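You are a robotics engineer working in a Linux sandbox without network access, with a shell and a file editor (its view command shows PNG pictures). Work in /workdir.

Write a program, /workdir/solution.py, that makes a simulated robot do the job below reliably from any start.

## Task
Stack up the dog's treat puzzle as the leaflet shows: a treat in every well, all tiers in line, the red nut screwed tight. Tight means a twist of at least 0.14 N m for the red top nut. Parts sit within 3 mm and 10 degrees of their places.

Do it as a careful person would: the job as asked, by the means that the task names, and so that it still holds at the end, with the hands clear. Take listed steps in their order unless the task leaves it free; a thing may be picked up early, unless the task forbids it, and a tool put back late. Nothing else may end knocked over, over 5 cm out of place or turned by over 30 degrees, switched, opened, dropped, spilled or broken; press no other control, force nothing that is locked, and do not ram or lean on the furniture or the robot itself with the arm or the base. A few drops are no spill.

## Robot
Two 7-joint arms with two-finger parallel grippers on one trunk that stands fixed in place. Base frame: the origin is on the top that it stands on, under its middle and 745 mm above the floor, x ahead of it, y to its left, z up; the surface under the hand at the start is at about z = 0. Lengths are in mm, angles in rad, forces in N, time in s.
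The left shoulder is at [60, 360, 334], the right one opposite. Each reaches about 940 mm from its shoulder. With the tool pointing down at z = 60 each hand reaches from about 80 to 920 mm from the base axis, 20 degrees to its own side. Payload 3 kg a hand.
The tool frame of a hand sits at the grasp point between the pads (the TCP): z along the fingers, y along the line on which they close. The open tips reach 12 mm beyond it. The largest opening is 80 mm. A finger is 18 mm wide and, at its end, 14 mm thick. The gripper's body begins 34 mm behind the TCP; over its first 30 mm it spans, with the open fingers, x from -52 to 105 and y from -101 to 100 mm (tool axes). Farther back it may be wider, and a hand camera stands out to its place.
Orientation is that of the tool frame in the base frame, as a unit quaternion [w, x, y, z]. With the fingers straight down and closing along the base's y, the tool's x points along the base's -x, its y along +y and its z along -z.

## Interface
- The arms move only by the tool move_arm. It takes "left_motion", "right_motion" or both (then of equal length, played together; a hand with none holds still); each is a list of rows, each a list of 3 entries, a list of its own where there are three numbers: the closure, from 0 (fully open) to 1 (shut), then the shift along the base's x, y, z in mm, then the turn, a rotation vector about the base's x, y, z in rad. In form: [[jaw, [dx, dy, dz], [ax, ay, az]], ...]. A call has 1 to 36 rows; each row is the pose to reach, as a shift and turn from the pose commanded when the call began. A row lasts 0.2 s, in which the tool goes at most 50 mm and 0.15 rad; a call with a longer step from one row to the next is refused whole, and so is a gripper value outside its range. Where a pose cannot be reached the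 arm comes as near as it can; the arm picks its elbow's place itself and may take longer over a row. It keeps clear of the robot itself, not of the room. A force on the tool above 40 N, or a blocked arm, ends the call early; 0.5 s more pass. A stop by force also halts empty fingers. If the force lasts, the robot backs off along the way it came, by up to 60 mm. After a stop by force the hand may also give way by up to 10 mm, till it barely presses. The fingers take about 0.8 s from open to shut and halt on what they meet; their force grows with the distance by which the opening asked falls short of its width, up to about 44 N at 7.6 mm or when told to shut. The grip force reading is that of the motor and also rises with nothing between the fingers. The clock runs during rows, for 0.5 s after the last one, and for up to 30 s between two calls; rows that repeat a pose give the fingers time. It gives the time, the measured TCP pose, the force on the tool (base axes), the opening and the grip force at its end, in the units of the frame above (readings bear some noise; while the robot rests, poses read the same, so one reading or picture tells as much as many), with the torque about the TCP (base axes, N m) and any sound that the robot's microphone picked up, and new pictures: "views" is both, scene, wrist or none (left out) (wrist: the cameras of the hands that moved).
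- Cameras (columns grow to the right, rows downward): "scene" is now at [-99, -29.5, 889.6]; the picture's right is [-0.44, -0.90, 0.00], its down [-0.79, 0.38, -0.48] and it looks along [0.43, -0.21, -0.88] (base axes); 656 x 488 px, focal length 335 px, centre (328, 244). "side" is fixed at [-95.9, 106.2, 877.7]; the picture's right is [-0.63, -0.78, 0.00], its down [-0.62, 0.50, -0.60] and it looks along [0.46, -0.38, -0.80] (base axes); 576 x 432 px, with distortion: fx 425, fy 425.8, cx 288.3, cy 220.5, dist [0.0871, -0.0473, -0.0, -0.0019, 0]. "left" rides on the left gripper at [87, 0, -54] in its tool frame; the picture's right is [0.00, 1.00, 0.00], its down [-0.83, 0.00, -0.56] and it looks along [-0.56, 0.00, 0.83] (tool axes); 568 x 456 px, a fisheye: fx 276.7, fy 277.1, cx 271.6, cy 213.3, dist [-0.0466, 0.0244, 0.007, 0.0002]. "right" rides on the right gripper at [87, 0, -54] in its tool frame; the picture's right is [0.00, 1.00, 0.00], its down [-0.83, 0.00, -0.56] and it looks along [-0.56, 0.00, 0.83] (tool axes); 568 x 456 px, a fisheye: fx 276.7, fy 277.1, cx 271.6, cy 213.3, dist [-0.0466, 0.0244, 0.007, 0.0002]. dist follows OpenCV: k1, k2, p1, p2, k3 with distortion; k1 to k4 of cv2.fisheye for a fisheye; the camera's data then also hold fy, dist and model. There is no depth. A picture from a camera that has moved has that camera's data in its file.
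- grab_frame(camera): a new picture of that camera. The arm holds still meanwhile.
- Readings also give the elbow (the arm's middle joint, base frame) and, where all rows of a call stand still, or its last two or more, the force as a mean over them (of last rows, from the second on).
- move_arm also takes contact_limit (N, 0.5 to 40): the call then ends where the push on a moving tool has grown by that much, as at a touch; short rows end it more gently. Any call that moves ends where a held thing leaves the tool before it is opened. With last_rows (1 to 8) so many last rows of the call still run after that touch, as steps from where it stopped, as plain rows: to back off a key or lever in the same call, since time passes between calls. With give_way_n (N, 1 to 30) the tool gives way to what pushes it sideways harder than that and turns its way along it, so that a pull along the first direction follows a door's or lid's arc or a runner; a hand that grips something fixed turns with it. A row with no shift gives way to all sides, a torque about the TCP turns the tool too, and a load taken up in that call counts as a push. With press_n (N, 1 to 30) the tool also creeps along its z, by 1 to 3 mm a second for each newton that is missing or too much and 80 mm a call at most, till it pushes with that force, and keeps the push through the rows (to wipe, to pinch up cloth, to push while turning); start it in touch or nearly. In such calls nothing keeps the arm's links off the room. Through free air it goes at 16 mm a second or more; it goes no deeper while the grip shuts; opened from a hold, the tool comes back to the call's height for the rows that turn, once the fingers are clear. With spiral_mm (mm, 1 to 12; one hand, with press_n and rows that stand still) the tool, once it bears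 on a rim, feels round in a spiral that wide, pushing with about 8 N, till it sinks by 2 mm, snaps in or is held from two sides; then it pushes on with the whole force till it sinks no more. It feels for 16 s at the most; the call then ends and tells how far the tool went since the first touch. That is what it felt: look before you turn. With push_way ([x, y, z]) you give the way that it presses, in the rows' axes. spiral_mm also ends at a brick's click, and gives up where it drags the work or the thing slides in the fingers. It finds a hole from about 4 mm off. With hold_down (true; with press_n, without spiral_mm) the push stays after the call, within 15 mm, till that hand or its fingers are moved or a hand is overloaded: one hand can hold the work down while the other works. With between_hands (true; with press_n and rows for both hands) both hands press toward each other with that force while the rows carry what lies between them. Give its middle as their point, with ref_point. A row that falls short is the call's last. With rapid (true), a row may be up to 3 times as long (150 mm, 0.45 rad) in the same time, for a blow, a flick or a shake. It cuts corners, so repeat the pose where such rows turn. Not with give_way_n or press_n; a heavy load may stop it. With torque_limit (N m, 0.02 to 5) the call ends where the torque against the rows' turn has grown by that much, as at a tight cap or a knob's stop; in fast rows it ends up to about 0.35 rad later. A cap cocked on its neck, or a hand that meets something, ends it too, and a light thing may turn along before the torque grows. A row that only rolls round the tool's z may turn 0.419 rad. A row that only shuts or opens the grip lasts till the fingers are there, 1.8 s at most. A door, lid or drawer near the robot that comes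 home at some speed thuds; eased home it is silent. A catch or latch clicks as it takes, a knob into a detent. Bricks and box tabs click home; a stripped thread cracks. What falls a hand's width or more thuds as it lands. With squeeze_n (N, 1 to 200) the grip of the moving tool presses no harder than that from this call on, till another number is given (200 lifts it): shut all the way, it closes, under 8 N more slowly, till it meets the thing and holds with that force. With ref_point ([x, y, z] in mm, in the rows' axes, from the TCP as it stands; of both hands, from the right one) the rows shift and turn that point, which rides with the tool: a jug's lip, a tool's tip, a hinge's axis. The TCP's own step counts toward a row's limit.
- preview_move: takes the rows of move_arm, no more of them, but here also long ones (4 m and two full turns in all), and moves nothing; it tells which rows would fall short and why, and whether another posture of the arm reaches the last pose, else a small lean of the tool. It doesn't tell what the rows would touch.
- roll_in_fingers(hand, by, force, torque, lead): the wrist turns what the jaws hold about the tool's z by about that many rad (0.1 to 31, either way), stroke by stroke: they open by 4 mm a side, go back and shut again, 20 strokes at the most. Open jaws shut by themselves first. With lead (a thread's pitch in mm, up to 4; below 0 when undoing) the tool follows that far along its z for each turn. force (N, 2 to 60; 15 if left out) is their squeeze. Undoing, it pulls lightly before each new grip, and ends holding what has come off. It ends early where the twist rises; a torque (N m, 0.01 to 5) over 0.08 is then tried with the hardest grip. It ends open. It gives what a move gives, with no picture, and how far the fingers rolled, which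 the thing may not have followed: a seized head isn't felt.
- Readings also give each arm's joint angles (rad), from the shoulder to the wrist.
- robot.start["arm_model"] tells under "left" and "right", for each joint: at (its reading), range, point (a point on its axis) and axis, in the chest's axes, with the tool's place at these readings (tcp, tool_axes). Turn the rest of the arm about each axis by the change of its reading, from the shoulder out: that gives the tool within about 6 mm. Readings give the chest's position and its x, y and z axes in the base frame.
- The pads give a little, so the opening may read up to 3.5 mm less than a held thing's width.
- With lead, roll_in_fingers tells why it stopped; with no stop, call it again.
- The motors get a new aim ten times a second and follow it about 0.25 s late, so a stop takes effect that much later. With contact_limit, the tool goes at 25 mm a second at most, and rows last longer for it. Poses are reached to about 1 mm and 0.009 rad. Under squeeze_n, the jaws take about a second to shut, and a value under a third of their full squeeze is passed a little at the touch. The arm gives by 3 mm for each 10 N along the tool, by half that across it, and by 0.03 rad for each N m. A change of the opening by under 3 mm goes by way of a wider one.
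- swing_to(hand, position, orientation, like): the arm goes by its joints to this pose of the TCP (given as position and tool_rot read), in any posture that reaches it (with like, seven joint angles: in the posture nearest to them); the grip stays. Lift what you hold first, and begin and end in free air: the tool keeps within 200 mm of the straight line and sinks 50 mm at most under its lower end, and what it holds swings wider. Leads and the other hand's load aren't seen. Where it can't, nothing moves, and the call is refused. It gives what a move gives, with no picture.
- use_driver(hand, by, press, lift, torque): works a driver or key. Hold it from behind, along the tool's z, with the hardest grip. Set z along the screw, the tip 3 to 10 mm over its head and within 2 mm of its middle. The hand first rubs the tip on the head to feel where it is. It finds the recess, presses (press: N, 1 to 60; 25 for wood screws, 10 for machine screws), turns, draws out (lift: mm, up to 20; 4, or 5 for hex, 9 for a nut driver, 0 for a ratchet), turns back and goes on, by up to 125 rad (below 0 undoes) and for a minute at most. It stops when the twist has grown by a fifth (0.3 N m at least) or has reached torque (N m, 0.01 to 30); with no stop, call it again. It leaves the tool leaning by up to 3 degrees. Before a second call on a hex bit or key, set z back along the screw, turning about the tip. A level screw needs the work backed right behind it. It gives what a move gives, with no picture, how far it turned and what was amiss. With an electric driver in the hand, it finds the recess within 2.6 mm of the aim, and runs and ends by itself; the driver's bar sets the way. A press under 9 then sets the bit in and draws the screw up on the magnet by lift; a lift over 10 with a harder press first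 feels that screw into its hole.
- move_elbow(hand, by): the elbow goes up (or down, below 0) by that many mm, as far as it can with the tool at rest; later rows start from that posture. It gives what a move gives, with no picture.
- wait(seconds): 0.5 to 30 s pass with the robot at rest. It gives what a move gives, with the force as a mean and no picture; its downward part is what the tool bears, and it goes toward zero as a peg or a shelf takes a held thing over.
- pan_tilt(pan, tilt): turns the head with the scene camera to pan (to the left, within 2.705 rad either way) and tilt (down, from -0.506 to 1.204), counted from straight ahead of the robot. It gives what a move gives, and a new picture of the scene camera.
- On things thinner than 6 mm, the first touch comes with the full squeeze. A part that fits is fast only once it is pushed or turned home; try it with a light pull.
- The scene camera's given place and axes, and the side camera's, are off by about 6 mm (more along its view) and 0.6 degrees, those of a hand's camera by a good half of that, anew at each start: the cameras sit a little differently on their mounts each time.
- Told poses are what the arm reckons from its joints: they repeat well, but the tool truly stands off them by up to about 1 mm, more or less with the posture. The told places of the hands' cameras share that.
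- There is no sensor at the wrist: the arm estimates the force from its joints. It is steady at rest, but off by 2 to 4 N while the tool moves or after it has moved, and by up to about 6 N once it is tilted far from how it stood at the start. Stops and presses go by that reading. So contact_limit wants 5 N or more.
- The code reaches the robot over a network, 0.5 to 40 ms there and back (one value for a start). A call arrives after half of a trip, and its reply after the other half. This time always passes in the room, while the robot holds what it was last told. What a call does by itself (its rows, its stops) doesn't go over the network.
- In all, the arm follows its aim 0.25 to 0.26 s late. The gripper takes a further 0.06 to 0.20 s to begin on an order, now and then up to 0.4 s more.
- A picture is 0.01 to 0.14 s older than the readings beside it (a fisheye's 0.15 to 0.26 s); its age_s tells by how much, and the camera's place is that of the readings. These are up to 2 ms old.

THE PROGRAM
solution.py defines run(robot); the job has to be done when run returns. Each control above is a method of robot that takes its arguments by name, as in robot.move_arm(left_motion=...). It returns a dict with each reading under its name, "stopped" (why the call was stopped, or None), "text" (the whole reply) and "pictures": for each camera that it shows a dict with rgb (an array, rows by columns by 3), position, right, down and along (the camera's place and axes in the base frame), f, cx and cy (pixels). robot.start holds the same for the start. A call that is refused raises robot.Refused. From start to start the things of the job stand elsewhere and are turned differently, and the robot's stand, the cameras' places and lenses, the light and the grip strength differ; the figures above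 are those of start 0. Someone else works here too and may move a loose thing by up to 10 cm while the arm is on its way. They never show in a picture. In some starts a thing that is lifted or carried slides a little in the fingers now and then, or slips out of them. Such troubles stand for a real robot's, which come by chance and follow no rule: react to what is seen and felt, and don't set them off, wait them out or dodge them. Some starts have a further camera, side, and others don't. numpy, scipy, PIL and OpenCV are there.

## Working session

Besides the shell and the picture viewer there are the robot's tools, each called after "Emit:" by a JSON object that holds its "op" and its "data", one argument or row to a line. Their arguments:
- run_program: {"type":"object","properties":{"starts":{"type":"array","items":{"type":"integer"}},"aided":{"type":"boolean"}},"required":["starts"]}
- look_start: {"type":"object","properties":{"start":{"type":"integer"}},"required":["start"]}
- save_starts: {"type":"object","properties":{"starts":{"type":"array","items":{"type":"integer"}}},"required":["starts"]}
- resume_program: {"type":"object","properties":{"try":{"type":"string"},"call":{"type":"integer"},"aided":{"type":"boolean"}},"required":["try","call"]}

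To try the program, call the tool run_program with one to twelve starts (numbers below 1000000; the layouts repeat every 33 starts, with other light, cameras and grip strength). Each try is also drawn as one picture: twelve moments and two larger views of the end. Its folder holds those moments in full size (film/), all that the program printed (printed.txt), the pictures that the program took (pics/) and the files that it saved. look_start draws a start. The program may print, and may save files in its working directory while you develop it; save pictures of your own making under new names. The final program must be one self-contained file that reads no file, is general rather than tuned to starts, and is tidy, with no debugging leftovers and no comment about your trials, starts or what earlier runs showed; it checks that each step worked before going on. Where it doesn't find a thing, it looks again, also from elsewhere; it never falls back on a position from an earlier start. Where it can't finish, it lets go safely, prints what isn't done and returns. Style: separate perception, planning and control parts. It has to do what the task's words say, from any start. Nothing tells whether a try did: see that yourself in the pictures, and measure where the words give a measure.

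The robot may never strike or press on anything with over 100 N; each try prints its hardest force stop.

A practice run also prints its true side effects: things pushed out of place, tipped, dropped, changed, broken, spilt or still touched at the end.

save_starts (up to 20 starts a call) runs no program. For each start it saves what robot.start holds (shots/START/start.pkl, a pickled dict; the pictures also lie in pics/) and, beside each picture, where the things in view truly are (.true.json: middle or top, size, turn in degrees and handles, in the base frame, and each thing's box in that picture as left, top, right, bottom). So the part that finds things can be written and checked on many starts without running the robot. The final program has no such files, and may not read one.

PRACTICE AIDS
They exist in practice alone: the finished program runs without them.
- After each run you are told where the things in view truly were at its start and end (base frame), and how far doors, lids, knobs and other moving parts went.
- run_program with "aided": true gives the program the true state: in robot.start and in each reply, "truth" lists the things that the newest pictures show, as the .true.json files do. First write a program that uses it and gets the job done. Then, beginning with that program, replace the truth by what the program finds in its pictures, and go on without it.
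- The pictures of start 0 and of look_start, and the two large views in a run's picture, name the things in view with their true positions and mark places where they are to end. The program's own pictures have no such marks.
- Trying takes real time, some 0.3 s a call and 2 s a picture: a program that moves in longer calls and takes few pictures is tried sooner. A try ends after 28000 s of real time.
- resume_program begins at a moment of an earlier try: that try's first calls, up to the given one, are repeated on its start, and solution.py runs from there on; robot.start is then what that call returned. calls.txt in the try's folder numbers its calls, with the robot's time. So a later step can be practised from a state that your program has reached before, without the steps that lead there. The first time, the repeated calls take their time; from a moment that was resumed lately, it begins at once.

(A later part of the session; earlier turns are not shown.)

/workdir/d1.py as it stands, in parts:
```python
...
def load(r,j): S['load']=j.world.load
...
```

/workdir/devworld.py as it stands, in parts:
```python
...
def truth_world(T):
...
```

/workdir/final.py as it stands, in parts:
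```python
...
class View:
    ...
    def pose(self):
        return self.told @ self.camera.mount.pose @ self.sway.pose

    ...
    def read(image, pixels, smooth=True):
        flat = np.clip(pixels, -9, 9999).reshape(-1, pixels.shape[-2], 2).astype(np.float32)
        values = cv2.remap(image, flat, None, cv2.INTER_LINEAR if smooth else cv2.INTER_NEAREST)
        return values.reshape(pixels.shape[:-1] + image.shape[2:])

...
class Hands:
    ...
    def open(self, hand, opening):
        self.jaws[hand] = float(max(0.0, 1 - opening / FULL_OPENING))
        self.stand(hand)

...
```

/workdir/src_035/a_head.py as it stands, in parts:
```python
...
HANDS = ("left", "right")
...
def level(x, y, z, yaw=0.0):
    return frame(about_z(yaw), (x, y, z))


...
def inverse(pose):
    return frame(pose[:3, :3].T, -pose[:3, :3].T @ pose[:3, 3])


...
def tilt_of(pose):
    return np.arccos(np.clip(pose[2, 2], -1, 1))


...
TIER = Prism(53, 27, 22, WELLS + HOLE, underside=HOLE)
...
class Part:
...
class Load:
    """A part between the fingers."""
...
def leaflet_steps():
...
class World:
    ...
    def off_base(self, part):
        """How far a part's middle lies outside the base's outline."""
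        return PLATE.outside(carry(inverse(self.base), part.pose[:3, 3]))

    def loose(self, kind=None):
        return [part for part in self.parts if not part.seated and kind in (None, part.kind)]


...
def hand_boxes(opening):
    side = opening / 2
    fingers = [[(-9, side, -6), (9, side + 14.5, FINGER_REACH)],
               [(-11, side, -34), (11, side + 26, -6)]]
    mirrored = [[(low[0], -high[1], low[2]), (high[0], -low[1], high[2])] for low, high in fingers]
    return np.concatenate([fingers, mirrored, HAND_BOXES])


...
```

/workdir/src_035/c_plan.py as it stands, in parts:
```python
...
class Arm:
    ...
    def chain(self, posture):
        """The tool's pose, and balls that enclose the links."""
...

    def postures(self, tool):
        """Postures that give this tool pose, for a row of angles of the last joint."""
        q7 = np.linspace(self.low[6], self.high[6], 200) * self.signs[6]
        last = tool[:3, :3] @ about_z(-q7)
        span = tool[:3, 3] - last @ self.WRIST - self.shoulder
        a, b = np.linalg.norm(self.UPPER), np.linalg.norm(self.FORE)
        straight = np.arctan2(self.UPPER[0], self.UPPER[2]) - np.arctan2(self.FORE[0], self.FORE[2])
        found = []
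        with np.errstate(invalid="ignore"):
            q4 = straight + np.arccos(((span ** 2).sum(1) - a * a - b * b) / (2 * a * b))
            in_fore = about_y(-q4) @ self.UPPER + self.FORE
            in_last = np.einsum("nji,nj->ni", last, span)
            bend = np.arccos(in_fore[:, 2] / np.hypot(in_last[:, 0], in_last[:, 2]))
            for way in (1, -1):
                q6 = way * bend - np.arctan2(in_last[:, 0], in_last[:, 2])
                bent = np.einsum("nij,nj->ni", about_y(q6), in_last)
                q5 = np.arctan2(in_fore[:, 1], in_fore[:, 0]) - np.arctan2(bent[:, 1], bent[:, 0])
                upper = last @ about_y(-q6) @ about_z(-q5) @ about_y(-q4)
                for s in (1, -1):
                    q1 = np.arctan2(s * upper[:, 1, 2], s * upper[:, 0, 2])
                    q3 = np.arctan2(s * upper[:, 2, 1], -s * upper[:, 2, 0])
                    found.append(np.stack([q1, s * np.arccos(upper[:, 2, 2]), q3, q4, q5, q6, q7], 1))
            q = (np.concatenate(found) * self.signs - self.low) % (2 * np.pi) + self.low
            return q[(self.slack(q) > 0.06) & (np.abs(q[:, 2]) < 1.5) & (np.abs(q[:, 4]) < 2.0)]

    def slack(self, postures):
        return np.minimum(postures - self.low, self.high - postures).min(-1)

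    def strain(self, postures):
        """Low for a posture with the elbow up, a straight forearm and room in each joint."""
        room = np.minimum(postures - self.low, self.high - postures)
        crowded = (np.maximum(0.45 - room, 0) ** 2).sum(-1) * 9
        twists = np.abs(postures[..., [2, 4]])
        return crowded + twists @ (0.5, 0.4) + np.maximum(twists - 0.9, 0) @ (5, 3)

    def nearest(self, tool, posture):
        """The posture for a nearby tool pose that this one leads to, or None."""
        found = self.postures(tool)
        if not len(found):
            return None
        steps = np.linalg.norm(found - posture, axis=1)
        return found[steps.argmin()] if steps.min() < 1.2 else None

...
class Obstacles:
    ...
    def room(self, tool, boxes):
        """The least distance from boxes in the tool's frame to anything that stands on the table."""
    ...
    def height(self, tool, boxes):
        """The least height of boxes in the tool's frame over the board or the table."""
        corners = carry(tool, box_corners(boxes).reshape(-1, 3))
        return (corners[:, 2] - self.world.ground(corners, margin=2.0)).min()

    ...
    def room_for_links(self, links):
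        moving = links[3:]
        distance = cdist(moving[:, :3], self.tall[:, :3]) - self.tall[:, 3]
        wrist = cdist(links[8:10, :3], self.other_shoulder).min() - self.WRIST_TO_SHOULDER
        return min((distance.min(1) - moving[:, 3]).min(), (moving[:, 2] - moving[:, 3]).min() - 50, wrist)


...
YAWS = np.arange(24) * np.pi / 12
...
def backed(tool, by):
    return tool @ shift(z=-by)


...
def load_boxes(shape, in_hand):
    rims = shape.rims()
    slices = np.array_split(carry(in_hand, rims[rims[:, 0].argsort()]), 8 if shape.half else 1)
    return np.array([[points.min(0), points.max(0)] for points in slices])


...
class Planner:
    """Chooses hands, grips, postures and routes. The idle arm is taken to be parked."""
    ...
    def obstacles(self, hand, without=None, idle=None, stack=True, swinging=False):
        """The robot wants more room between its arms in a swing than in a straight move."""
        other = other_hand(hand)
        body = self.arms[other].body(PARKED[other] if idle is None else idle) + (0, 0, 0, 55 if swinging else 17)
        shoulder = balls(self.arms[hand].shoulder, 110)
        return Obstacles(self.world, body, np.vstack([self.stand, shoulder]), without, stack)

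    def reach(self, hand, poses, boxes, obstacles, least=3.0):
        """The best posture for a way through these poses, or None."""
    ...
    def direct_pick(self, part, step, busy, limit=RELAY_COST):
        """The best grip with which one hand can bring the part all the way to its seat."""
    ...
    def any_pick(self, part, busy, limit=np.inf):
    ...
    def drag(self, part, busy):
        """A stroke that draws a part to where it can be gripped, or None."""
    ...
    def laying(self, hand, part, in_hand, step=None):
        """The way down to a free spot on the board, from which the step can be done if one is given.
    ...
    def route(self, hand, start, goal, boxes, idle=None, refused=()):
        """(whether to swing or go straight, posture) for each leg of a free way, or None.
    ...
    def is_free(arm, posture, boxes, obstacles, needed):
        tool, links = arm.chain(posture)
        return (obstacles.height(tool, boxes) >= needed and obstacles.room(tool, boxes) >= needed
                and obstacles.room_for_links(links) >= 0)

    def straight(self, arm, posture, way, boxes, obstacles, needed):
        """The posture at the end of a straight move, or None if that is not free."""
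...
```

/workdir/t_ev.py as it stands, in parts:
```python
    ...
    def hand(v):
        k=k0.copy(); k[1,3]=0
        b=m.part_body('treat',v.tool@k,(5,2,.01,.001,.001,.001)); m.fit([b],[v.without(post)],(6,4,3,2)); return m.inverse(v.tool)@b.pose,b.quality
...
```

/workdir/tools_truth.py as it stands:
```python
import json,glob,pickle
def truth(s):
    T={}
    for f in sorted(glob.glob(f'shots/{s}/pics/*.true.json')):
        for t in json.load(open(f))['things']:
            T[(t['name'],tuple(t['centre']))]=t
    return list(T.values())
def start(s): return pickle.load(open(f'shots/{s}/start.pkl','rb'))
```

```bash
cd /workdir; ./build.sh final; ls runs/036_start113; cat > y1.py <<'EOF'
import sys,time,pickle,numpy as np
for f in ('src/a_head.py','src/c_plan.py','devworld.py','dbgplan.py'): exec(compile(open(f).read(),f,'exec'))
from tools_truth import truth,start
np.set_printoptions(precision=2,suppress=True,linewidth=200)
S=pickle.load(open('runs/036_start113/state.pkl','rb'))
st=S['start']; print(st.keys())
w=truth_world(truth(113%33))
T=S['g']['truth']
for t in T: print(t['name'],t['centre'],t['yaw'],t['tilt'])
P=Planner(start(113%33),w)
arm=P.arms['left']; print(arm.low,arm.high)
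q=np.array(st['left_joint angles']); print(arm.strain(q), arm.chain(q)[0])
for p in w.parts: print(p.kind,p.pose[:3,3],np.degrees(tilt_of(p.pose)))
EOF
python3 y1.py
```

```text
calls.txt
film
film.png
pics
printed.txt
solution.py
state.pkl
dict_keys(['stopped', 'text', 'clock', 'left_position', 'left_tool_rot', 'left_wrist_force', 'left_moment', 'left_opening', 'left_gripper_force', 'left_joint angles', 'left_elbow', 'right_position', 'right_tool_rot', 'right_wrist_force', 'right_moment', 'right_opening', 'right_gripper_force', 'right_joint angles', 'right_elbow', "left joints allow a turn about the tool's z of", 'chest position', 'chest axes', 'head pan, tilt', 'truth', 'pictures', 'arm_model'])
teal puzzle tier [357.0, -265.0, 55.0] 135.0 0
orange puzzle tier [357.0, -265.0, 77.0] 135.0 0
purple puzzle tier [170.0, 30.0, 101.0] 49.0 14
yellow puzzle cover [661.0, -439.0, 13.0] 35.0 9
round dog treat [319.0, -227.0, 34.0] -78.0 180
round dog treat [394.0, -302.0, 78.0] -55.0 0
round dog treat [395.0, -303.0, 56.0] 34.0 0
round dog treat [539.0, -191.0, 18.0] 154.0 0
round dog treat [395.0, -302.0, 34.0] -3.0 0
round dog treat [318.0, -227.0, 56.0] 39.0 0
round dog treat [157.0, -228.0, 8.0] -41.0 0
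round dog treat [320.0, -227.0, 78.0] 50.0 0
red top nut [626.0, -344.0, 21.0] -120.0 0
puzzle base [357.0, -265.0, 74.0] -45.0 0
white toy board [400.0, -223.0, 5.0] -45.0 0
[-2.86 -1.73 -2.86  0.1  -2.86 -0.58 -3.65] [2.86 1.73 2.86 3.04 2.86 3.12 2.08]
7.9696637869 [[  0.66   0.73   0.18 150.03]
 [  0.75  -0.64  -0.18  12.08]
 [ -0.01   0.25  -0.97 108.23]
 [  0.     0.     0.     1.  ]]
teal [ 436. -502.   19.] 6.000000000000086
orange [326. -29.  21.] 0.0
purple [185.  15.  18.] 14.000000000000027
yellow [ 661. -439.   13.] 8.999999999999984
treat [ 208. -270.   12.] 90.0
treat [ 549.  -342.    17.5] 0.0
treat [110.  -78.   17.5] 0.0
treat [ 539.  -191.    17.5] 0.0
treat [ 407.  -168.    17.5] 0.0
treat [ 514.  -245.    17.5] 0.0
treat [ 157.  -228.     7.5] 0.0
treat [ 426.  -124.    17.5] 0.0
red [ 626.   -344.     21.25] 0.0
```

```bash
cd /workdir; cat > y1.py <<'EOF'
import sys,time,pickle,numpy as np
for f in ('src/a_head.py','src/c_plan.py','devworld.py','dbgplan.py'): exec(compile(open(f).read(),f,'exec'))
from tools_truth import truth,start
np.set_printoptions(precision=2,suppress=True,linewidth=200)
S=pickle.load(open('runs/036_start113/state.pkl','rb'))
st=S['start']
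T=S['g']['truth']+[t for t in truth(113%33) if 'leaflet' in t['name']]
pu=[t for t in T if 'purple' in t['name']][0]
w=truth_world([t for t in T if t is not pu])
for p in w.parts:
    if w.off_base(p)<0: p.seated=True
P=Planner(start(113%33),w)
arm=P.arms['left']
q=np.array(st['left_joint angles']); tool=arm.chain(q)[0]
# purple as it lay
w0=truth_world(truth(113%33)); p0=w0.loose('purple')[0]; pose=p0.pose.copy(); pose[:3,3]=pu['centre']
G=inverse(tool)@pose; print(G)
w.load=Load('left',Part('purple',pose),G,False)
boxes=np.vstack([hand_boxes(53.6),load_boxes(TIER,G)])
idle=np.array(st['right_joint angles'])
close,wide=(P.obstacles('left',idle=idle,swinging=s) for s in (False,True))
print('room',close.room(tool,boxes),'height',close.height(tool,boxes),'links',close.room_for_links(arm.chain(q)[1]),wide.room_for_links(arm.chain(q)[1]))
print('nearest',arm.nearest(tool,q))
L=arm.chain(q)[1]; d=cdist(L[3:,:3],wide.tall[:,:3])-wide.tall[:,3]-L[3:,3:]; print(d.min(1)); print(wide.tall[d.argmin(1)]); print(L)
Q=arm.postures(tool); k=np.argsort(arm.strain(Q)); print(len(Q)); 
for i in k[::max(1,len(k)//12)]: print(Q[i],arm.strain(Q[i]),close.room_for_links(arm.chain(Q[i])[1]))
need=min(20,close.room(tool,boxes)-1,.7*close.room(tool,boxes))
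for h in (0,40,80,130):
  for aside in [(0, 0)] + [(far * np.cos(yaw), far * np.sin(yaw)) for far in (70, 150) for yaw in YAWS[::3]]:
    way=np.array((*aside,h)); r=P.straight(arm,q,way,boxes,close,need)
    if r is not None: print(way,r,P.is_free(arm,r,boxes,wide,14))
if __name__=='__main__':
  la=P.laying('left',w.load.part,G,leaflet_steps()[8]); print(la and la.poses[-1], la and la.posture)
  t=time.time(); print(P.route('left',q,la.posture,boxes,idle),time.time()-t)
EOF
python3 y1.py
```

```text
[[ 1.   -0.01 -0.   26.75]
 [-0.01 -1.    0.01  1.3 ]
 [-0.01 -0.01 -1.    7.41]
 [ 0.    0.    0.    1.  ]]
room 26.20932137208176 height 82.23129794637646 links 41.99999999999997 41.99999999999997
nearest [ 2.53  0.51 -1.38  2.6  -1.98 -0.42  1.01]
[ 42.   148.38  94.37  70.16 112.18 148.77 150.16  80.3   74.36]
[[ 59.8  360.1  334.1  110.  ]
 [-82.39   0.   620.    26.  ]
 [-79.78   0.   580.    26.  ]
 [-77.17   0.   540.    26.  ]
 [-63.23   0.   400.    26.  ]
 [-36.13   0.   280.    26.  ]
 [ 59.8  360.1  334.1  110.  ]
 [-40.65   0.   300.    26.  ]
 [-27.1    0.   240.    26.  ]]
[[ 93.62 312.98 334.1   62.  ]
 [ 25.98 407.22 334.1   62.  ]
 [ 13.75 327.04 439.87  68.  ]
 [-24.63 299.5  528.01  68.  ]
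 [ 14.47 215.49 627.69  62.  ]
 [-67.62 181.96 581.47  62.  ]
 [ 46.98  97.71 547.21  62.  ]
 [118.2   67.31 442.79  60.  ]
 [186.68 -14.77 334.12  55.  ]
 [207.48  82.03 320.12  55.  ]
 [107.97  53.57 332.58  55.  ]
 [120.66  41.05 264.89  55.  ]]
49
[ 0.73 -0.02  0.43  2.87 -1.1   0.1  -0.05] 1.9722354944473968 42.00000000000003
[ 0.   -0.05  1.17  2.89 -0.98  0.06 -0.14] 3.3945178060799175 42.00000000000003
[-0.07 -0.09  1.27  2.91 -0.83  0.03 -0.25] 3.767913685949175 42.00000000000003
[-0.06 -0.11  1.3   2.93 -0.68  0.01 -0.37] 4.001354056927838 41.99999999999997
[-0.05 -0.13  1.32  2.95 -0.52 -0.   -0.48] 4.171483606653132 41.99999999999997
[-0.03 -0.14  1.35  2.96 -0.36 -0.01 -0.6 ] 4.336640660889531 42.0
[-0.03 -0.15  1.38  2.97 -0.24 -0.01 -0.68] 4.468688259695787 42.00000000000006
[-0.02 -0.15  1.42  2.97 -0.08 -0.02 -0.8 ] 4.661257069887034 42.0
[-0.03 -0.16  1.47  2.97  0.08 -0.02 -0.91] 4.935399023728021 41.99999999999997
[ 0.74  0.28  0.91  2.61  1.94 -0.44 -2.7 ] 5.29600947144154 -3.844347826010292
[ 0.58  0.35  1.08  2.63  1.83 -0.51 -2.61] 6.327481043495579 3.5250636828725703
[ 2.55  0.55 -1.41  2.62 -1.91 -0.46  0.96] 8.226851568940194 42.00000000000003
[-0.53  1.58  1.47  2.85 -1.92  1.54  0.03] 8.871391224772896 42.00000000000003
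[0 0 0] [ 2.53  0.51 -1.38  2.6  -1.98 -0.42  1.01] True
[70.  0.  0.] [ 2.21  0.48 -1.26  2.54 -1.97 -0.42  0.81] True
[49.5 49.5  0. ] [ 2.4   0.31 -1.47  2.73 -1.99 -0.28  0.72] True
[150.   0.   0.] [ 1.89  0.55 -1.14  2.41 -1.94 -0.5   0.64] True
[[  0.87  -0.5   -0.   356.31]
 [ -0.5   -0.87   0.   -88.31]
 [ -0.01   0.    -1.    29.39]
 [  0.     0.     0.     1.  ]] [ 0.96  0.42  0.02  2.25 -0.01  0.47 -2.67]
None 1.3027594089508057
```

```bash
cd /workdir; cat > y2.py <<'EOF'
import sys,time,pickle,numpy as np
for f in ('src/a_head.py','src/c_plan.py','devworld.py','dbgplan.py'): exec(compile(open(f).read(),f,'exec'))
from tools_truth import truth,start
np.set_printoptions(precision=2,suppress=True,linewidth=200)
S=pickle.load(open('runs/036_start113/state.pkl','rb'))
st=S['start']
T=S['g']['truth']+[t for t in truth(113%33) if 'leaflet' in t['name'] or 'purple' in t['name']]
pu=[t for t in T if 'purple' in t['name']][0]
w=truth_world([t for t in T if t is not pu])
for p in w.parts:
    if w.off_base(p)<0: p.seated=True
P=Planner(start(113%33),w)
part=w.loose('purple')[0]; print(part.pose)
for busy in HANDS:
  for pk in (P.direct_pick(part,leaflet_steps()[8],busy),P.any_pick(part,busy)):
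    if pk: print(pk.reach.hand,pk.cost,pk.reach.posture,P.arms[pk.reach.hand].strain(pk.reach.posture),pk.to_seat,pk.reach.poses[0][:3].ravel())
arm=P.arms['left']; tool=arm.chain(np.array(st['left_joint angles']))[0]
for by in (0,20,40,60,85):
    Q=arm.postures(backed(tool,-by)); k=np.argsort(arm.strain(Q)); print(by,len(Q),Q[k[0]],arm.strain(Q[k[0]]))
EOF
python3 y2.py; ls runs/035_start113/pics | tail -70 | head -20
```

```text
[[  0.66  -0.73  -0.18 185.  ]
 [  0.75   0.63   0.17  15.  ]
 [ -0.01  -0.24   0.97  18.  ]
 [  0.     0.     0.     1.  ]]
left 5.000687944244376 [ 1.71 -0.07 -0.8   2.93 -1.32  0.09 -0.08] 3.2169469507107786 True [  0.66   0.73   0.18 194.47   0.75  -0.63  -0.17  59.78  -0.01   0.24  -0.97 106.83]
left 8.141743652062551 [ 1.28 -0.07 -0.09  2.92 -0.3   0.18 -0.8 ] 1.1817436520625528 False [  0.66   0.75   0.09 176.83   0.75  -0.65  -0.09  23.52  -0.01   0.12  -0.99 112.26]
left 5.300687944244375 [ 1.71 -0.07 -0.8   2.93 -1.32  0.09 -0.08] 3.2169469507107786 True [  0.66   0.73   0.18 194.47   0.75  -0.63  -0.17  59.78  -0.01   0.24  -0.97 106.83]
left 8.441743652062552 [ 1.28 -0.07 -0.09  2.92 -0.3   0.18 -0.8 ] 1.1817436520625528 False [  0.66   0.75   0.09 176.83   0.75  -0.65  -0.09  23.52  -0.01   0.12  -0.99 112.26]
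0 49 [ 0.73 -0.02  0.43  2.87 -1.1   0.1  -0.05] 1.9722354944473968
20 102 [ 2.46  0.2  -0.83  2.87  0.9  -0.06 -1.55] 1.5385882662468782
40 123 [ 1.91  0.24 -0.3   2.84  0.9  -0.16 -1.58] 1.0953121864516902
60 140 [ 1.57  0.31  0.01  2.8   0.89 -0.24 -1.61] 0.9084925834677757
85 119 [ 1.51  0.4  -0.    2.8   0.6  -0.31 -1.38] 0.9329643776140593
408_left.json
408_left.png
411_left.json
411_left.png
417_left.json
417_left.png
421_left.json
421_left.png
424_left.json
424_left.png
430_left.json
430_left.png
432_left.json
432_left.png
434_left.json
434_left.png
436_left.json
436_left.png
438_left.json
438_left.png
```

```bash
cd /workdir; cat > y3.py <<'EOF'
import sys,time,pickle,numpy as np
for f in ('src/a_head.py','src/c_plan.py','devworld.py','dbgplan.py'):
    s=open(f).read()
    if 'c_plan' in f:
        s=s.replace("def postures(self, tool):","def postures(self, tool, odd=False):").replace("return q[(self.slack(q) > 0.06) & (np.abs(q[:, 2]) < 1.5) & (np.abs(q[:, 4]) < 2.0)]","return q[self.slack(q) > 0.02] if odd else q[(self.slack(q) > 0.06) & (np.abs(q[:, 2]) < 1.5) & (np.abs(q[:, 4]) < 2.0)]").replace("found = self.postures(tool)\n","found = self.postures(tool, True)\n")
    exec(compile(s,f,'exec'))
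src=open('y1.py').read().split('\n',2)[2]
exec(src)
EOF
python3 y3.py | tail -50
```

```text
 [ 13.75 327.04 439.87  68.  ]
 [-24.63 299.5  528.01  68.  ]
 [ 14.47 215.49 627.69  62.  ]
 [-67.62 181.96 581.47  62.  ]
 [ 46.98  97.71 547.21  62.  ]
 [118.2   67.31 442.79  60.  ]
 [186.68 -14.77 334.12  55.  ]
 [207.48  82.03 320.12  55.  ]
 [107.97  53.57 332.58  55.  ]
 [120.66  41.05 264.89  55.  ]]
49
[ 0.73 -0.02  0.43  2.87 -1.1   0.1  -0.05] 1.9722354944473968 42.00000000000003
[ 0.   -0.05  1.17  2.89 -0.98  0.06 -0.14] 3.3945178060799175 42.00000000000003
[-0.07 -0.09  1.27  2.91 -0.83  0.03 -0.25] 3.767913685949175 42.00000000000003
[-0.06 -0.11  1.3   2.93 -0.68  0.01 -0.37] 4.001354056927838 41.99999999999997
[-0.05 -0.13  1.32  2.95 -0.52 -0.   -0.48] 4.171483606653132 41.99999999999997
[-0.03 -0.14  1.35  2.96 -0.36 -0.01 -0.6 ] 4.336640660889531 42.0
[-0.03 -0.15  1.38  2.97 -0.24 -0.01 -0.68] 4.468688259695787 42.00000000000006
[-0.02 -0.15  1.42  2.97 -0.08 -0.02 -0.8 ] 4.661257069887034 42.0
[-0.03 -0.16  1.47  2.97  0.08 -0.02 -0.91] 4.935399023728021 41.99999999999997
[ 0.74  0.28  0.91  2.61  1.94 -0.44 -2.7 ] 5.29600947144154 -3.844347826010292
[ 0.58  0.35  1.08  2.63  1.83 -0.51 -2.61] 6.327481043495579 3.5250636828725703
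[ 2.55  0.55 -1.41  2.62 -1.91 -0.46  0.96] 8.226851568940194 42.00000000000003
[-0.53  1.58  1.47  2.85 -1.92  1.54  0.03] 8.871391224772896 42.00000000000003
[0 0 0] [ 2.52  0.5  -1.37  2.6  -2.01 -0.41  1.04] True
[70.  0.  0.] [ 2.2   0.46 -1.24  2.53 -2.   -0.41  0.84] True
[49.5 49.5  0. ] [ 2.35  0.28 -1.41  2.7  -2.13 -0.26  0.87] True
[ 0. 70.  0.] [ 2.79  0.28 -1.71  2.8  -2.15 -0.23  1.01] True
[ 49.5 -49.5   0. ] [ 2.26  0.63 -1.22  2.38 -1.99 -0.54  1.01] True
[150.   0.   0.] [ 1.87  0.52 -1.11  2.4  -1.98 -0.48  0.67] True
[106.07 106.07   0.  ] [ 2.06  0.12 -1.41  2.75 -2.21 -0.19  0.61] True
[ 106.07 -106.07    0.  ] [ 1.88  0.66 -0.9   2.04 -2.3  -0.55  1.3 ] True
[ 0  0 40] [ 2.7   0.56 -1.57  2.56 -2.14 -0.54  1.19] True
[70.  0. 40.] [ 2.4   0.52 -1.47  2.5  -2.12 -0.54  0.98] True
[49.5 49.5 40. ] [ 2.67  0.42 -1.73  2.67 -2.17 -0.45  0.96] True
[ -0. -70.  40.] [ 2.4   0.53 -1.19  2.26 -2.41 -0.55  1.56] True
[ 49.5 -49.5  40. ] [ 2.31  0.53 -1.26  2.31 -2.29 -0.55  1.3 ] True
[150.   0.  40.] [ 2.    0.5  -1.26  2.35 -2.17 -0.56  0.87] True
[106.07 106.07  40.  ] [ 2.61  0.25 -1.93  2.71 -2.34 -0.36  0.81] True
[ 106.07 -106.07   40.  ] [ 1.73  0.5  -0.66  1.97 -2.75 -0.56  1.7 ] True
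[ 0  0 80] [ 2.84  0.28 -1.56  2.43 -2.83 -0.5   1.9 ] True
[70.  0. 80.] [ 2.52  0.38 -1.54  2.41 -2.5  -0.55  1.36] True
[ 49.5 -49.5  80. ] [ 2.27  0.33 -1.12  2.23 -2.77 -0.55  1.76] True
[150.   0.  80.] [ 1.99  0.32 -1.17  2.26 -2.61 -0.55  1.3 ] True
[106.07 106.07  80.  ] [ 2.71  0.42 -2.08  2.7  -2.3  -0.55  0.78] True
[[  0.87  -0.5   -0.   356.31]
 [ -0.5   -0.87   0.   -88.31]
 [ -0.01   0.    -1.    29.39]
 [  0.     0.     0.     1.  ]] [ 0.96  0.42  0.02  2.25 -0.01  0.47 -2.67]
[(False, array([ 2.79,  0.28, -1.71,  2.8 , -2.15, -0.23,  1.01])), (True, array([ 2.04, -0.4 , -0.9 ,  2.36, -0.36,  1.07, -3.36])), (True, array([ 0.96,  0.42,  0.02,  2.25, -0.01,  0.47, -2.67]))] 2.2623445987701416
```

```bash
cd /workdir; ls runs/035_start122/pics | grep png | tail -30 | tr '\n' ' '; tail -45 runs/035_start122/calls.txt | tr '\n' ';'; ls runs/035_start122/film; cat mont.py; python3 - <<'EOF'
from tools_truth import truth
for t in truth(23): print(t['name'],t['centre'],t['yaw'],t['tilt'])
EOF
```

```text
230_left.png 234_left.png 244_left.png 247_left.png 256_left.png 259_left.png 265_left.png 271_left.png 276_left.png 279_left.png 284_left.png 290_left.png 293_left.png 299_left.png 302_left.png 309_left.png 313_left.png 316_left.png 323_left.png 328_left.png 334_left.png 339_left.png 342_left.png 350_left.png 353_left.png 360_left.png 364_left.png 367_left.png 370_left.png 373_left.png 289 418.6 s grab_frame;290 419.4 s move_arm;291 420.1 s move_arm;292 422.0 s move_arm;293 423.3 s move_arm;294 424.3 s wait;295 424.4 s grab_frame;296 426.9 s swing_to;297 428.1 s move_arm;298 429.1 s wait;299 429.1 s grab_frame;300 431.6 s move_arm;301 432.6 s wait;302 432.6 s grab_frame;303 435.2 s move_arm;304 437.0 s move_arm;305 438.3 s move_arm;306 440.8 s move_arm;307 446.1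 s swing_to;308 447.1 s move_arm;309 448.1 s wait;310 448.1 s grab_frame;311 449.3 s move_arm;312 450.4 s wait;313 450.4 s grab_frame;314 451.2 s move_arm;315 452.1 s move_arm;316 453.1 s move_arm;317 454.4 s move_arm;318 455.4 s wait;319 455.5 s grab_frame;320 461.6 s swing_to;321 462.5 s move_arm;322 463.6 s wait;323 463.6 s grab_frame;324 466.0 s swing_to;325 467.0 s wait;326 467.1 s grab_frame;327 469.4 s swing_to;328 470.4 s wait;329 470.5 s grab_frame;330 472.9 s swing_to;331 473.9 s wait;332 473.9 s grab_frame;333 478.4 s swing_to;00_0s.png
01_29s.png
02_50s.png
03_96s.png
04_120s.png
05_149s.png
06_182s.png
07_225s.png
08_279s.png
09_346s.png
10_407s.png
11_478s.png
import cv2,sys,numpy as np
def mont(ims,out,cols=3,scale=1):
    ims=[cv2.resize(i,None,fx=scale,fy=scale,interpolation=cv2.INTER_CUBIC if scale>1 else cv2.INTER_AREA) if scale!=1 else i for i in ims]
    h=max(i.shape[0] for i in ims); w=max(i.shape[1] for i in ims)
    rows=(len(ims)+cols-1)//cols; M=np.zeros((rows*h,cols*w,3),np.uint8)
    for k,i in enumerate(ims): M[k//cols*h:k//cols*h+i.shape[0],k%cols*w:k%cols*w+i.shape[1]]=i
    cv2.imwrite(out,M)
if __name__=='__main__':
    mont([cv2.imread(f) for f in sys.argv[4:]],sys.argv[1],int(sys.argv[2]),float(sys.argv[3]))
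teal puzzle tier [611.0, -358.0, 21.0] -112.0 0
orange puzzle tier [283.0, -35.0, 21.0] -135.0 0
purple puzzle tier [219.0, 28.0, 21.0] -135.0 0
yellow puzzle cover [516.0, -269.0, 17.0] -135.0 0
round dog treat [108.0, -224.0, 8.0] 169.0 0
round dog treat [393.0, -127.0, 18.0] -53.0 0
round dog treat [90.0, -93.0, 18.0] 22.0 0
round dog treat [512.0, -146.0, 18.0] -108.0 0
round dog treat [192.0, -264.0, 8.0] -129.0 0
round dog treat [418.0, -33.0, 18.0] 156.0 0
round dog treat [121.0, 45.0, 8.0] 6.0 0
round dog treat [483.0, -209.0, 18.0] -83.0 0
red top nut [289.0, -366.0, 11.0] 70.0 0
puzzle leaflet [594.0, -28.0, 133.0] -45.0 0
white toy board [364.0, -187.0, 5.0] -45.0 0
puzzle base [322.0, -230.0, 74.0] -45.0 0
```

```bash
cd /workdir; cat > y4.py <<'EOF'
import json,glob,numpy as np
for f in sorted(glob.glob('runs/035_start122/pics/*.json')):
    d=json.load(open(f))
    if 'position' not in d: print(f,d.keys()); continue
    p=np.array(d['position']); a=np.array(d['along']); t=(8-p[2])/a[2]; hit=p+a*t
    if np.linalg.norm(hit[:2]-(150,-300))<150: print(f[-14:],p.round(),hit.round())
EOF
python3 y4.py
```

```text
/045_left.json [ 266. -220.  157.] [ 178. -271.    8.]
/049_left.json [ 269. -219.   97.] [ 216. -249.    8.]
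/098_left.json [ 286. -104.  223.] [ 285. -250.    8.]
/108_left.json [ 285. -105.  196.] [ 284. -233.    8.]
/199_left.json [ 285. -104.  223.] [ 286. -250.    8.]
/209_left.json [ 284. -105.  218.] [ 285. -248.    8.]
/276_left.json [ 140. -107.  130.] [ 104. -244.    8.]
/279_left.json [ 138. -120.   71.] [ 119. -190.    8.]
/284_left.json [ 110. -222.  210.] [ 110. -221.    8.]
/290_left.json [ 171. -118.  130.] [ 100. -240.    8.]
/293_left.json [ 163. -131.   71.] [ 127. -195.    8.]
/299_left.json [312. -96. 199.] [ 254. -310.    8.]
/302_left.json [312. -94. 149.] [ 268. -251.    8.]
/309_left.json [311. -94. 218.] [ 247. -329.    8.]
```

```bash
cd /workdir; python3 mont.py v/m.png 2 1.3 runs/035_start122/pics/276_left.png runs/035_start122/pics/284_left.png runs/035_start122/pics/290_left.png runs/035_start122/film/11_478s.png
```

```text
(no output)
```

View /workdir/v/m.png

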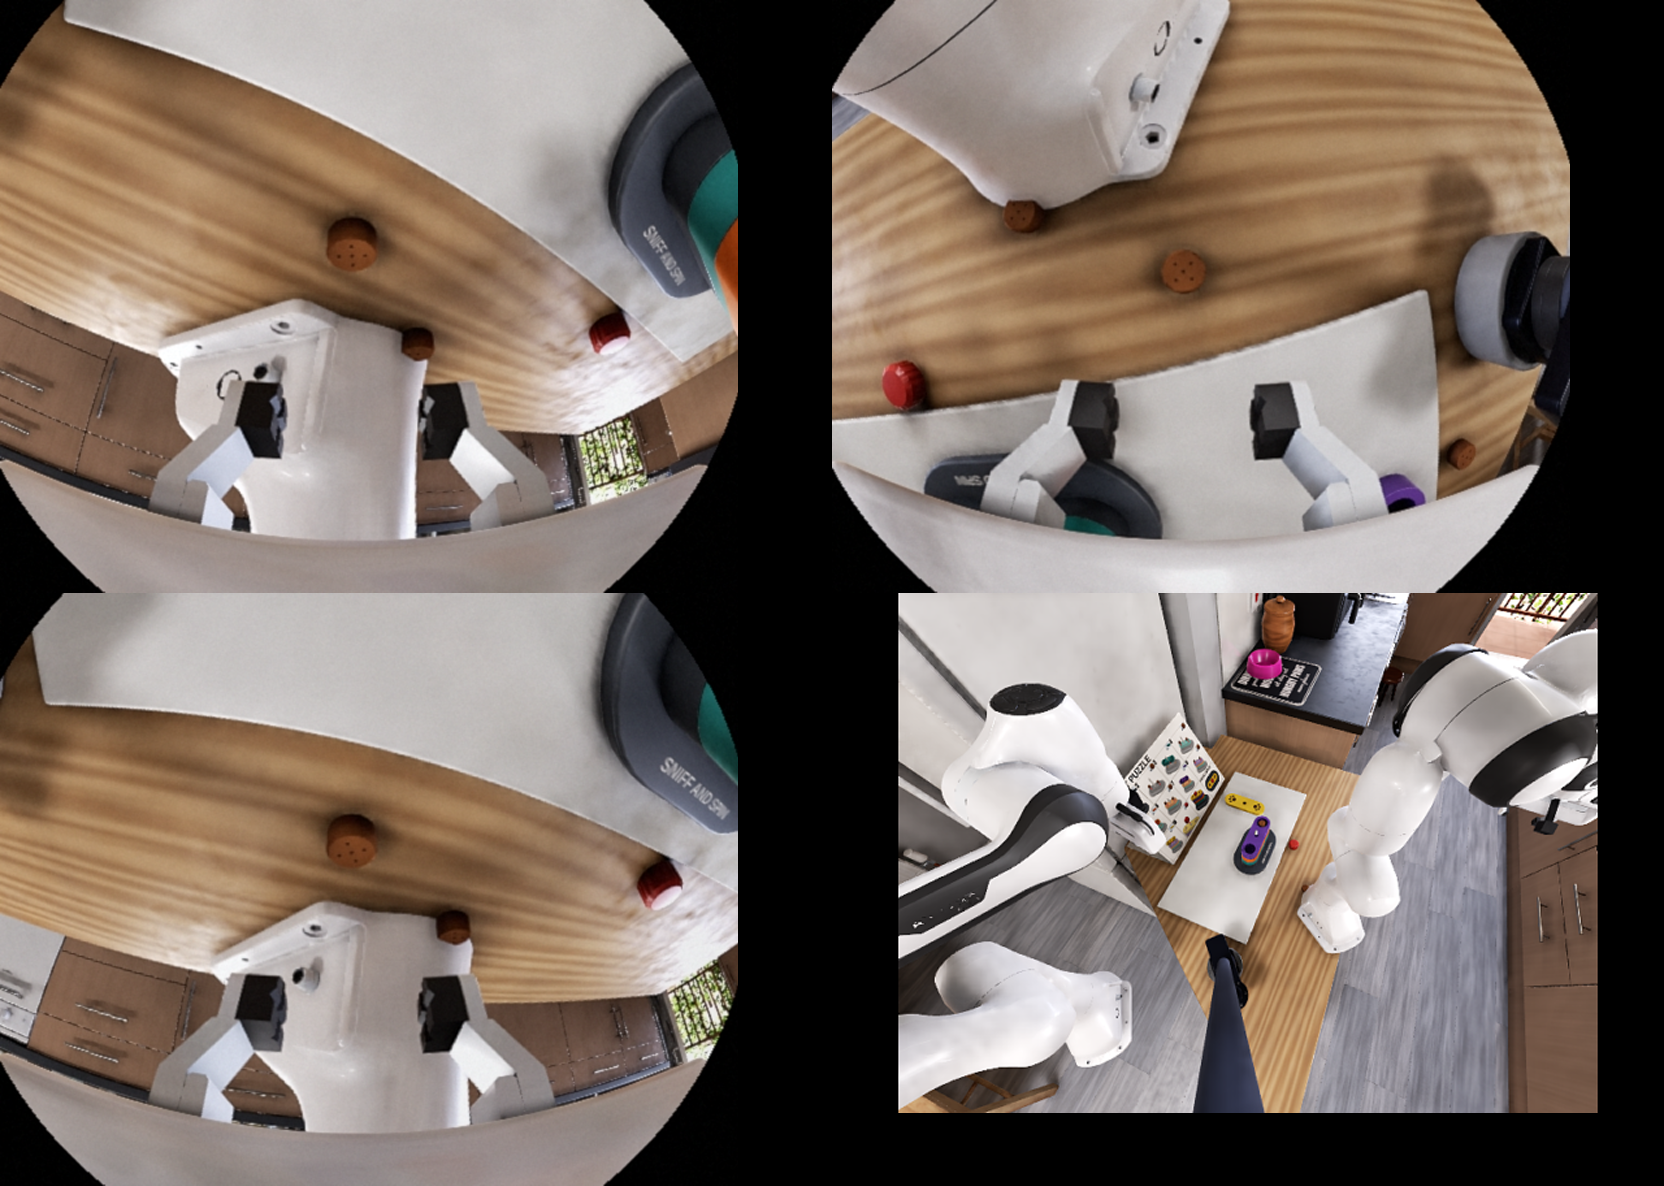

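```bash
cd /workdir; cat > y5.py <<'EOF'
import sys,time,pickle,numpy as np
for f in ('src/a_head.py','src/c_plan.py','devworld.py','dbgplan.py'): exec(compile(open(f).read(),f,'exec'))
from tools_truth import truth,start
w=truth_world(truth(23)); w.parts=[]
P=Planner(start(23),w)
for ang in eval(sys.argv[1]):
    out=[]
    for r in (75,85,95,105,115,125,140,155):
        a=np.radians(ang); p=Part('treat',level(60+r*np.cos(a),-360+r*np.sin(a),7.5)); w.parts=[p]
        t=time.time()
        pk=P.any_pick(p,'left'); d=None if pk else P.drag(p,'left')
        out.append(f"{r}:{'P'+pk.reach.hand[0]+'%.0f'%pk.cost if pk else 'D'+d.reach.hand[0] if d else '--'}")
    print(ang,' '.join(out),flush=True)
EOF
export OMP_NUM_THREADS=1; python3 y5.py '(-40,-20,0,20)' > p0.txt 2>&1 & python3 y5.py '(40,60,80,100)' > p1.txt 2>&1; wait; cat p0.txt p1.txt
python3 - <<'EOF'
from tools_truth import truth
import numpy as np
for s in range(33):
    L=[]
    for t in truth(s):
        d=np.array(t['centre'][:2])-(60,-360)
        if np.linalg.norm(d)<215: L.append(f"{t['name'].split()[-1]} r{np.linalg.norm(d):.0f} a{np.degrees(np.arctan2(d[1],d[0])):.0f}")
    if L: print(s,L)
EOF
```

```text
-40 75:-- 85:-- 95:-- 105:-- 115:-- 125:Pr12 140:Pr11 155:Pr10
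-20 75:-- 85:-- 95:-- 105:-- 115:-- 125:Pr12 140:Pl11 155:Pr10
0 75:-- 85:-- 95:-- 105:-- 115:-- 125:Pr12 140:Pl10 155:Pl9
20 75:-- 85:-- 95:-- 105:-- 115:Dl 125:Pl13 140:Pl10 155:Pl8
40 75:-- 85:-- 95:-- 105:-- 115:-- 125:Pl12 140:Pl9 155:Pl7
60 75:-- 85:-- 95:-- 105:-- 115:-- 125:Pl10 140:Pl9 155:Pl7
80 75:-- 85:-- 95:-- 105:-- 115:-- 125:Pl11 140:Pl9 155:Pl7
100 75:-- 85:-- 95:-- 105:-- 115:-- 125:Pl12 140:Pl10 155:Pl9
0 ['treat r139 a69']
1 ['treat r153 a35', 'treat r151 a75']
2 ['treat r171 a80', 'treat r211 a2', 'nut r164 a32']
4 ['treat r203 a2', 'treat r136 a39', 'treat r190 a87']
5 ['treat r130 a57', 'treat r198 a80', 'treat r160 a13']
7 ['treat r156 a6']
8 ['tier r151 a13']
9 ['treat r192 a16', 'treat r199 a46', 'treat r171 a29', 'treat r141 a53']
10 ['treat r134 a23', 'treat r134 a61']
11 ['treat r124 a61', 'treat r206 a79', 'treat r174 a29', 'treat r206 a11']
12 ['treat r187 a21', 'treat r210 a8']
13 ['tier r175 a9', 'treat r163 a81']
14 ['treat r173 a31', 'treat r164 a54']
15 ['treat r192 a9', 'treat r195 a51', 'treat r165 a27', 'treat r196 a79']
16 ['treat r167 a14', 'treat r161 a69']
17 ['treat r202 a-9', 'nut r175 a19']
18 ['tier r155 a82', 'treat r202 a-8', 'nut r155 a34']
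19 ['tier r156 a17']
21 ['treat r147 a53', 'treat r207 a-8']
22 ['treat r174 a56', 'treat r126 a50']
23 ['treat r144 a71', 'treat r163 a36']
24 ['treat r148 a31']
25 ['treat r130 a41']
26 ['treat r172 a58', 'treat r215 a85']
27 ['treat r198 a-7']
28 ['treat r191 a11', 'treat r172 a27', 'treat r152 a82']
29 ['treat r202 a-37', 'treat r195 a-26', 'treat r187 a105']
30 ['treat r185 a-2', 'treat r155 a26']
31 ['treat r175 a2']
32 ['tier r153 a8', 'treat r158 a59']
```

```bash
cd /workdir; grep -n "preview" *.py | head; cat devlog.py | head -80; sed -n 1,75p src/b_see.py
```

```text
collect.py:17:                try: print('    ',robot.preview_move(**{h+'_motion':[[0,(T-A)[:3,3].tolist(),turn_between(A,T).tolist()]]})['text'][:260])
exp4.py:8:        A=H.tool(hand); return robot.preview_move(**{hand+'_motion':[[.5,(G-A)[:3,3].tolist(),turn_between(A,G).tolist()] for G in poses]})['text']
exp_self.py:22:                        o=robot.preview_move(**{hand+'_motion':rows})
exp_self.py:32:                    B=H.tool(hand); pv=robot.preview_move(**{hand+'_motion':[[.5,(G-B)[:3,3].tolist(),turn_between(B,G).tolist()]]})['text']


# ---- development only ----
import pickle as _pickle, time as _time, traceback as _tb
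_REPLAY=None; _SEEN=[]; _EXP=None
class _Logged:
    """Logs the calls; the first ones may be played back from an earlier log."""
    def __init__(s,robot,replay=None):
        s._r=robot; s.Refused=robot.Refused; s.replay=replay or []; s.start=replay[0][2] if replay else robot.start
        s.log=[('start',{},s.start)]; s.truth=s.start.get('truth'); s.clock=0
    def __getattr__(s,name):
        def call(**k):
            if len(s.log)<len(s.replay):
                n,k0,o=s.replay[len(s.log)]
                if n!=name: raise SystemExit(f'replay differs at {len(s.log)}: log has {n}, program calls {name}')
                s.log.append((n,k0,o))
                if isinstance(o,tuple): raise s.Refused(o[1])
            else:
                try: o=getattr(s._r,name)(**k)
                except s.Refused as e:
                    s.log.append((name,k,('refused',str(e)))); print(f'   !{len(s.log)-1} refused',name,str(e)[:160]); raise
                s.log+=_slim([(name,k,o)])
                if o.get('stopped') and not any(x in str(o['stopped']) for x in ('as much as was asked','it sank','rose to the')): print(f'   !{len(s.log)-1}',name,str(o['stopped'])[:110])
            if o.get('truth'): s.truth=o['truth']
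            s.clock=o.get('clock',s.clock)
            return o
        return call
_TRACE=[]; _SHORT=[]
def _say(short,*long):
    _TRACE.append(' '.join(map(str,long))); _SHORT.append(short)
    if _LOUD: print(*long)
_LOUD=False
def _trace(r):
    f=lambda v:'['+' '.join(f'{x:.1f}' for x in v)+']'
    def wrap_(name,after):
        g=getattr(Job,name)
        def h(self,*a,**k):
            o=g(self,*a,**k); after(self,o,*a); return o
        setattr(Job,name,h)
    def took(j,o,pick):
        _say(not j.world.load and 'p' or not pick.to_seat and 'r' or '',f'{len(r.log)-1} t{r.clock:.0f} take {pick.part.kind} {j.busy[0]} {f(pick.part.pose[:3,3])} tilt {np.degrees(tilt_of(pick.part.pose)):.0f}','' if j.world.load else 'REPLAN','' if pick.to_seat else 'RELAY')
    def seated(j,o,step):
        e=''
        if r.truth:
            T=[t for t in r.truth if step.kind in t['name'].split()]; B=[t for t in r.truth if t['name']=='puzzle base']
            if T and B:
                s=j.world.seat(step)[:3,3]; t=min(T,key=lambda t:np.linalg.norm(t['centre']-s)); b=B[0]
                d=carry(inverse(level(*b['centre'][:2],10,np.radians(b['yaw']))),t['centre']); d[0]-=step.x*np.sign(d[0]*step.x); d[2]-=step.z
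                e=f"true off {f(d)} tilt {t['tilt']}"+(f" yaw {wrap(t['yaw']-b['yaw'],180):.0f}" if SHAPES[step.kind].half else '')
        _say((f'{np.hypot(*d[:2]):.1f}' if e else step.kind[0])+'.' if o else 'MEND',f'{len(r.log)-1} t{r.clock:.0f}   check {step.kind} {o} {_SEEN.pop() if _SEEN else ""} {e}'); _SEEN.clear()
    wrap_("take",took); wrap_('check_treat',seated); wrap_('check_on_post',seated)
    wrap_('drag',lambda j,o,part,st:print(f'{len(r.log)-1} t{r.clock:.0f} dragged {part.kind} by {f(st.way)} now {f(part.pose[:3,3])}'))
    G=globals(); g1,g2=G['fit_treat_in_well'],G['fit_on_post']
    def h1(views,seat):
        o=g1(views,seat); _SEEN.append(f'{len(views)}v '+('none' if o is None else f((inverse(seat)@o)[:2,3]))); return o
    def h2(kind,views,seat):
        o=g2(kind,views,seat); _SEEN.append(f'{len(views)}v '+('none' if o is None else f([*(inverse(seat)@o)[:3,3],np.degrees(turn_between(seat,o)[2])]))); return o
    G['fit_treat_in_well'],G['fit_on_post']=h1,h2
    wrap_('survey',lambda j,o:_say(f'S{len(j.world.parts)}',f'{len(r.log)-1} t{r.clock:.0f} survey',len(j.world.parts),'parts; mounts',*[f(j.hands.cameras[h].mount.pose[:3,3]) for h in HANDS]))
def _slim(log):
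    return [(n,k,{**o,'text':o.get('text') if n!='wait' else '','pictures':{c:{**p,'rgb':None} for c,p in (o.get('pictures') or {}).items()}} if isinstance(o,dict) else o) for n,k,o in log]
def _load(run):
    import glob,json
    L=_pickle.load(open(f'/workdir/runs/{run}/log.pkl','rb')); F={}
    dirs=[run]+L[0][1].get('before',[])
    for d in dirs:
        for f in sorted(glob.glob(f'/workdir/runs/{d}/pics/*.json')):
            if 'true' in f: continue
            j=json.load(open(f)); F.setdefault((f.split('_')[-1][:-5],tuple(j['position']),tuple(j['along']),j.get('age_s')),f[:-4]+'png')
    for n,k,o in L:
        if isinstance(o,dict):
            for c,p in o['pictures'].items():
                f=F.get((c,tuple(p['position']),tuple(p['along']),p.get('age_s'))) or f'/workdir/runs/{dirs[-1]}/pics/000_{c}.png'
                p['rgb']=cv2.imread(f)[...,::-1].copy(); p['file']=f
    return L
_run=run
def run(robot,replay=None):
    if _REPLAY: replay=_load(_REPLAY[0])[:_REPLAY[1]+1]
    r=_Logged(robot,replay); t=_time.time(); _trace(r)
    if _EXP: _EXP(r)


# ======================================================================================
# Perception
# ======================================================================================

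def ramp(values, low, high):
    return np.clip((values - low) / (high - low), 0, 1)


class Unknown:
    """A pose to be fitted, with a first belief: its spread in shift and turn along given axes."""

    def __init__(self, pose, spread, axes=None):
        self.pose, self.belief = pose.copy(), pose.copy()
        self.spread = np.asarray(spread, float)
        self.axes = np.eye(3) if axes is None else axes

    def prior(self):
        """The belief's information matrix, and the step that would lead back to it."""
        axes = np.kron(np.eye(2), self.axes)
        back = np.r_[self.belief[:3, 3] - self.pose[:3, 3], turn_between(self.pose, self.belief)]
        return axes @ np.diag(self.spread ** -2) @ axes.T, back

    def step(self, change):
        self.pose = frame(turn(change[3:]) @ self.pose[:3, :3], self.pose[:3, 3] + change[:3])


class Camera:
    """What is learned of one camera: how it really sits on its mount, and its white."""

    def __init__(self):
        self.mount = Unknown(np.eye(4), (3, 3, 5, 0.006, 0.006, 0.006))
        self.white = np.full(3, 200.0)


class View:
    """One picture with its geometry, and colour layers that run from 0 to 1."""
    LENS_CIRCLE, HAND_ROW = 278, 378

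    def __init__(self, picture, camera, tool=None, opening=None):
        self.rgb, self.camera, self.tool = np.asarray(picture["rgb"]), camera, tool
        axes = np.array([picture["right"], picture["down"], picture["along"]], float).T
        self.told = frame(Rotation.from_matrix(axes).as_matrix(), picture["position"])
        self.focal = np.array([picture["f"], picture.get("fy", picture["f"])])
        self.centre = np.array([picture["cx"], picture["cy"]])
        self.fisheye = picture["dist"] if picture.get("model") == "fisheye" else None
        self.sway = Unknown(np.eye(4), (0.4, 0.4, 0.4, 0.001, 0.001, 0.001))  # of the arm, off its readings
        self.white, self.opening, self.layers = camera.white, opening, {}
        self.mask_hand()

    def mask_hand(self):
        self.clear = np.zeros(self.rgb.shape[:2], np.uint8)
        self.clear[2:-2, 2:-2] = 1
        if self.tool is not None:
            rows, columns = np.indices(self.clear.shape)
            x, y = columns - self.centre[0], rows - self.centre[1]
            self.clear[(np.hypot(x, y) > self.LENS_CIRCLE) | (rows > self.HAND_ROW - x * x / 900)] = 0
            for corners in box_corners(hand_boxes(self.opening)[:4]):
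                self.blot(self.clear, carry(self.tool, corners))

    @property
    def pose(self):
        return self.told @ self.camera.mount.pose @ self.sway.pose

    def project(self, points):
        local = carry(inverse(self.pose), points)
        if self.fisheye is None:
            return local[..., :2] / np.maximum(local[..., 2:], 1.0) * self.focal + self.centre
        off_axis = np.maximum(np.hypot(local[..., 0], local[..., 1]), 1e-9)
        angle = np.arctan2(off_axis, local[..., 2])
        bent = angle * np.polyval([*self.fisheye[::-1], 1], np.minimum(angle, 1.3) ** 2)
        return local[..., :2] * (bent / off_axis)[..., None] * self.focal + self.centre

    def blot(self, mask, points):
```

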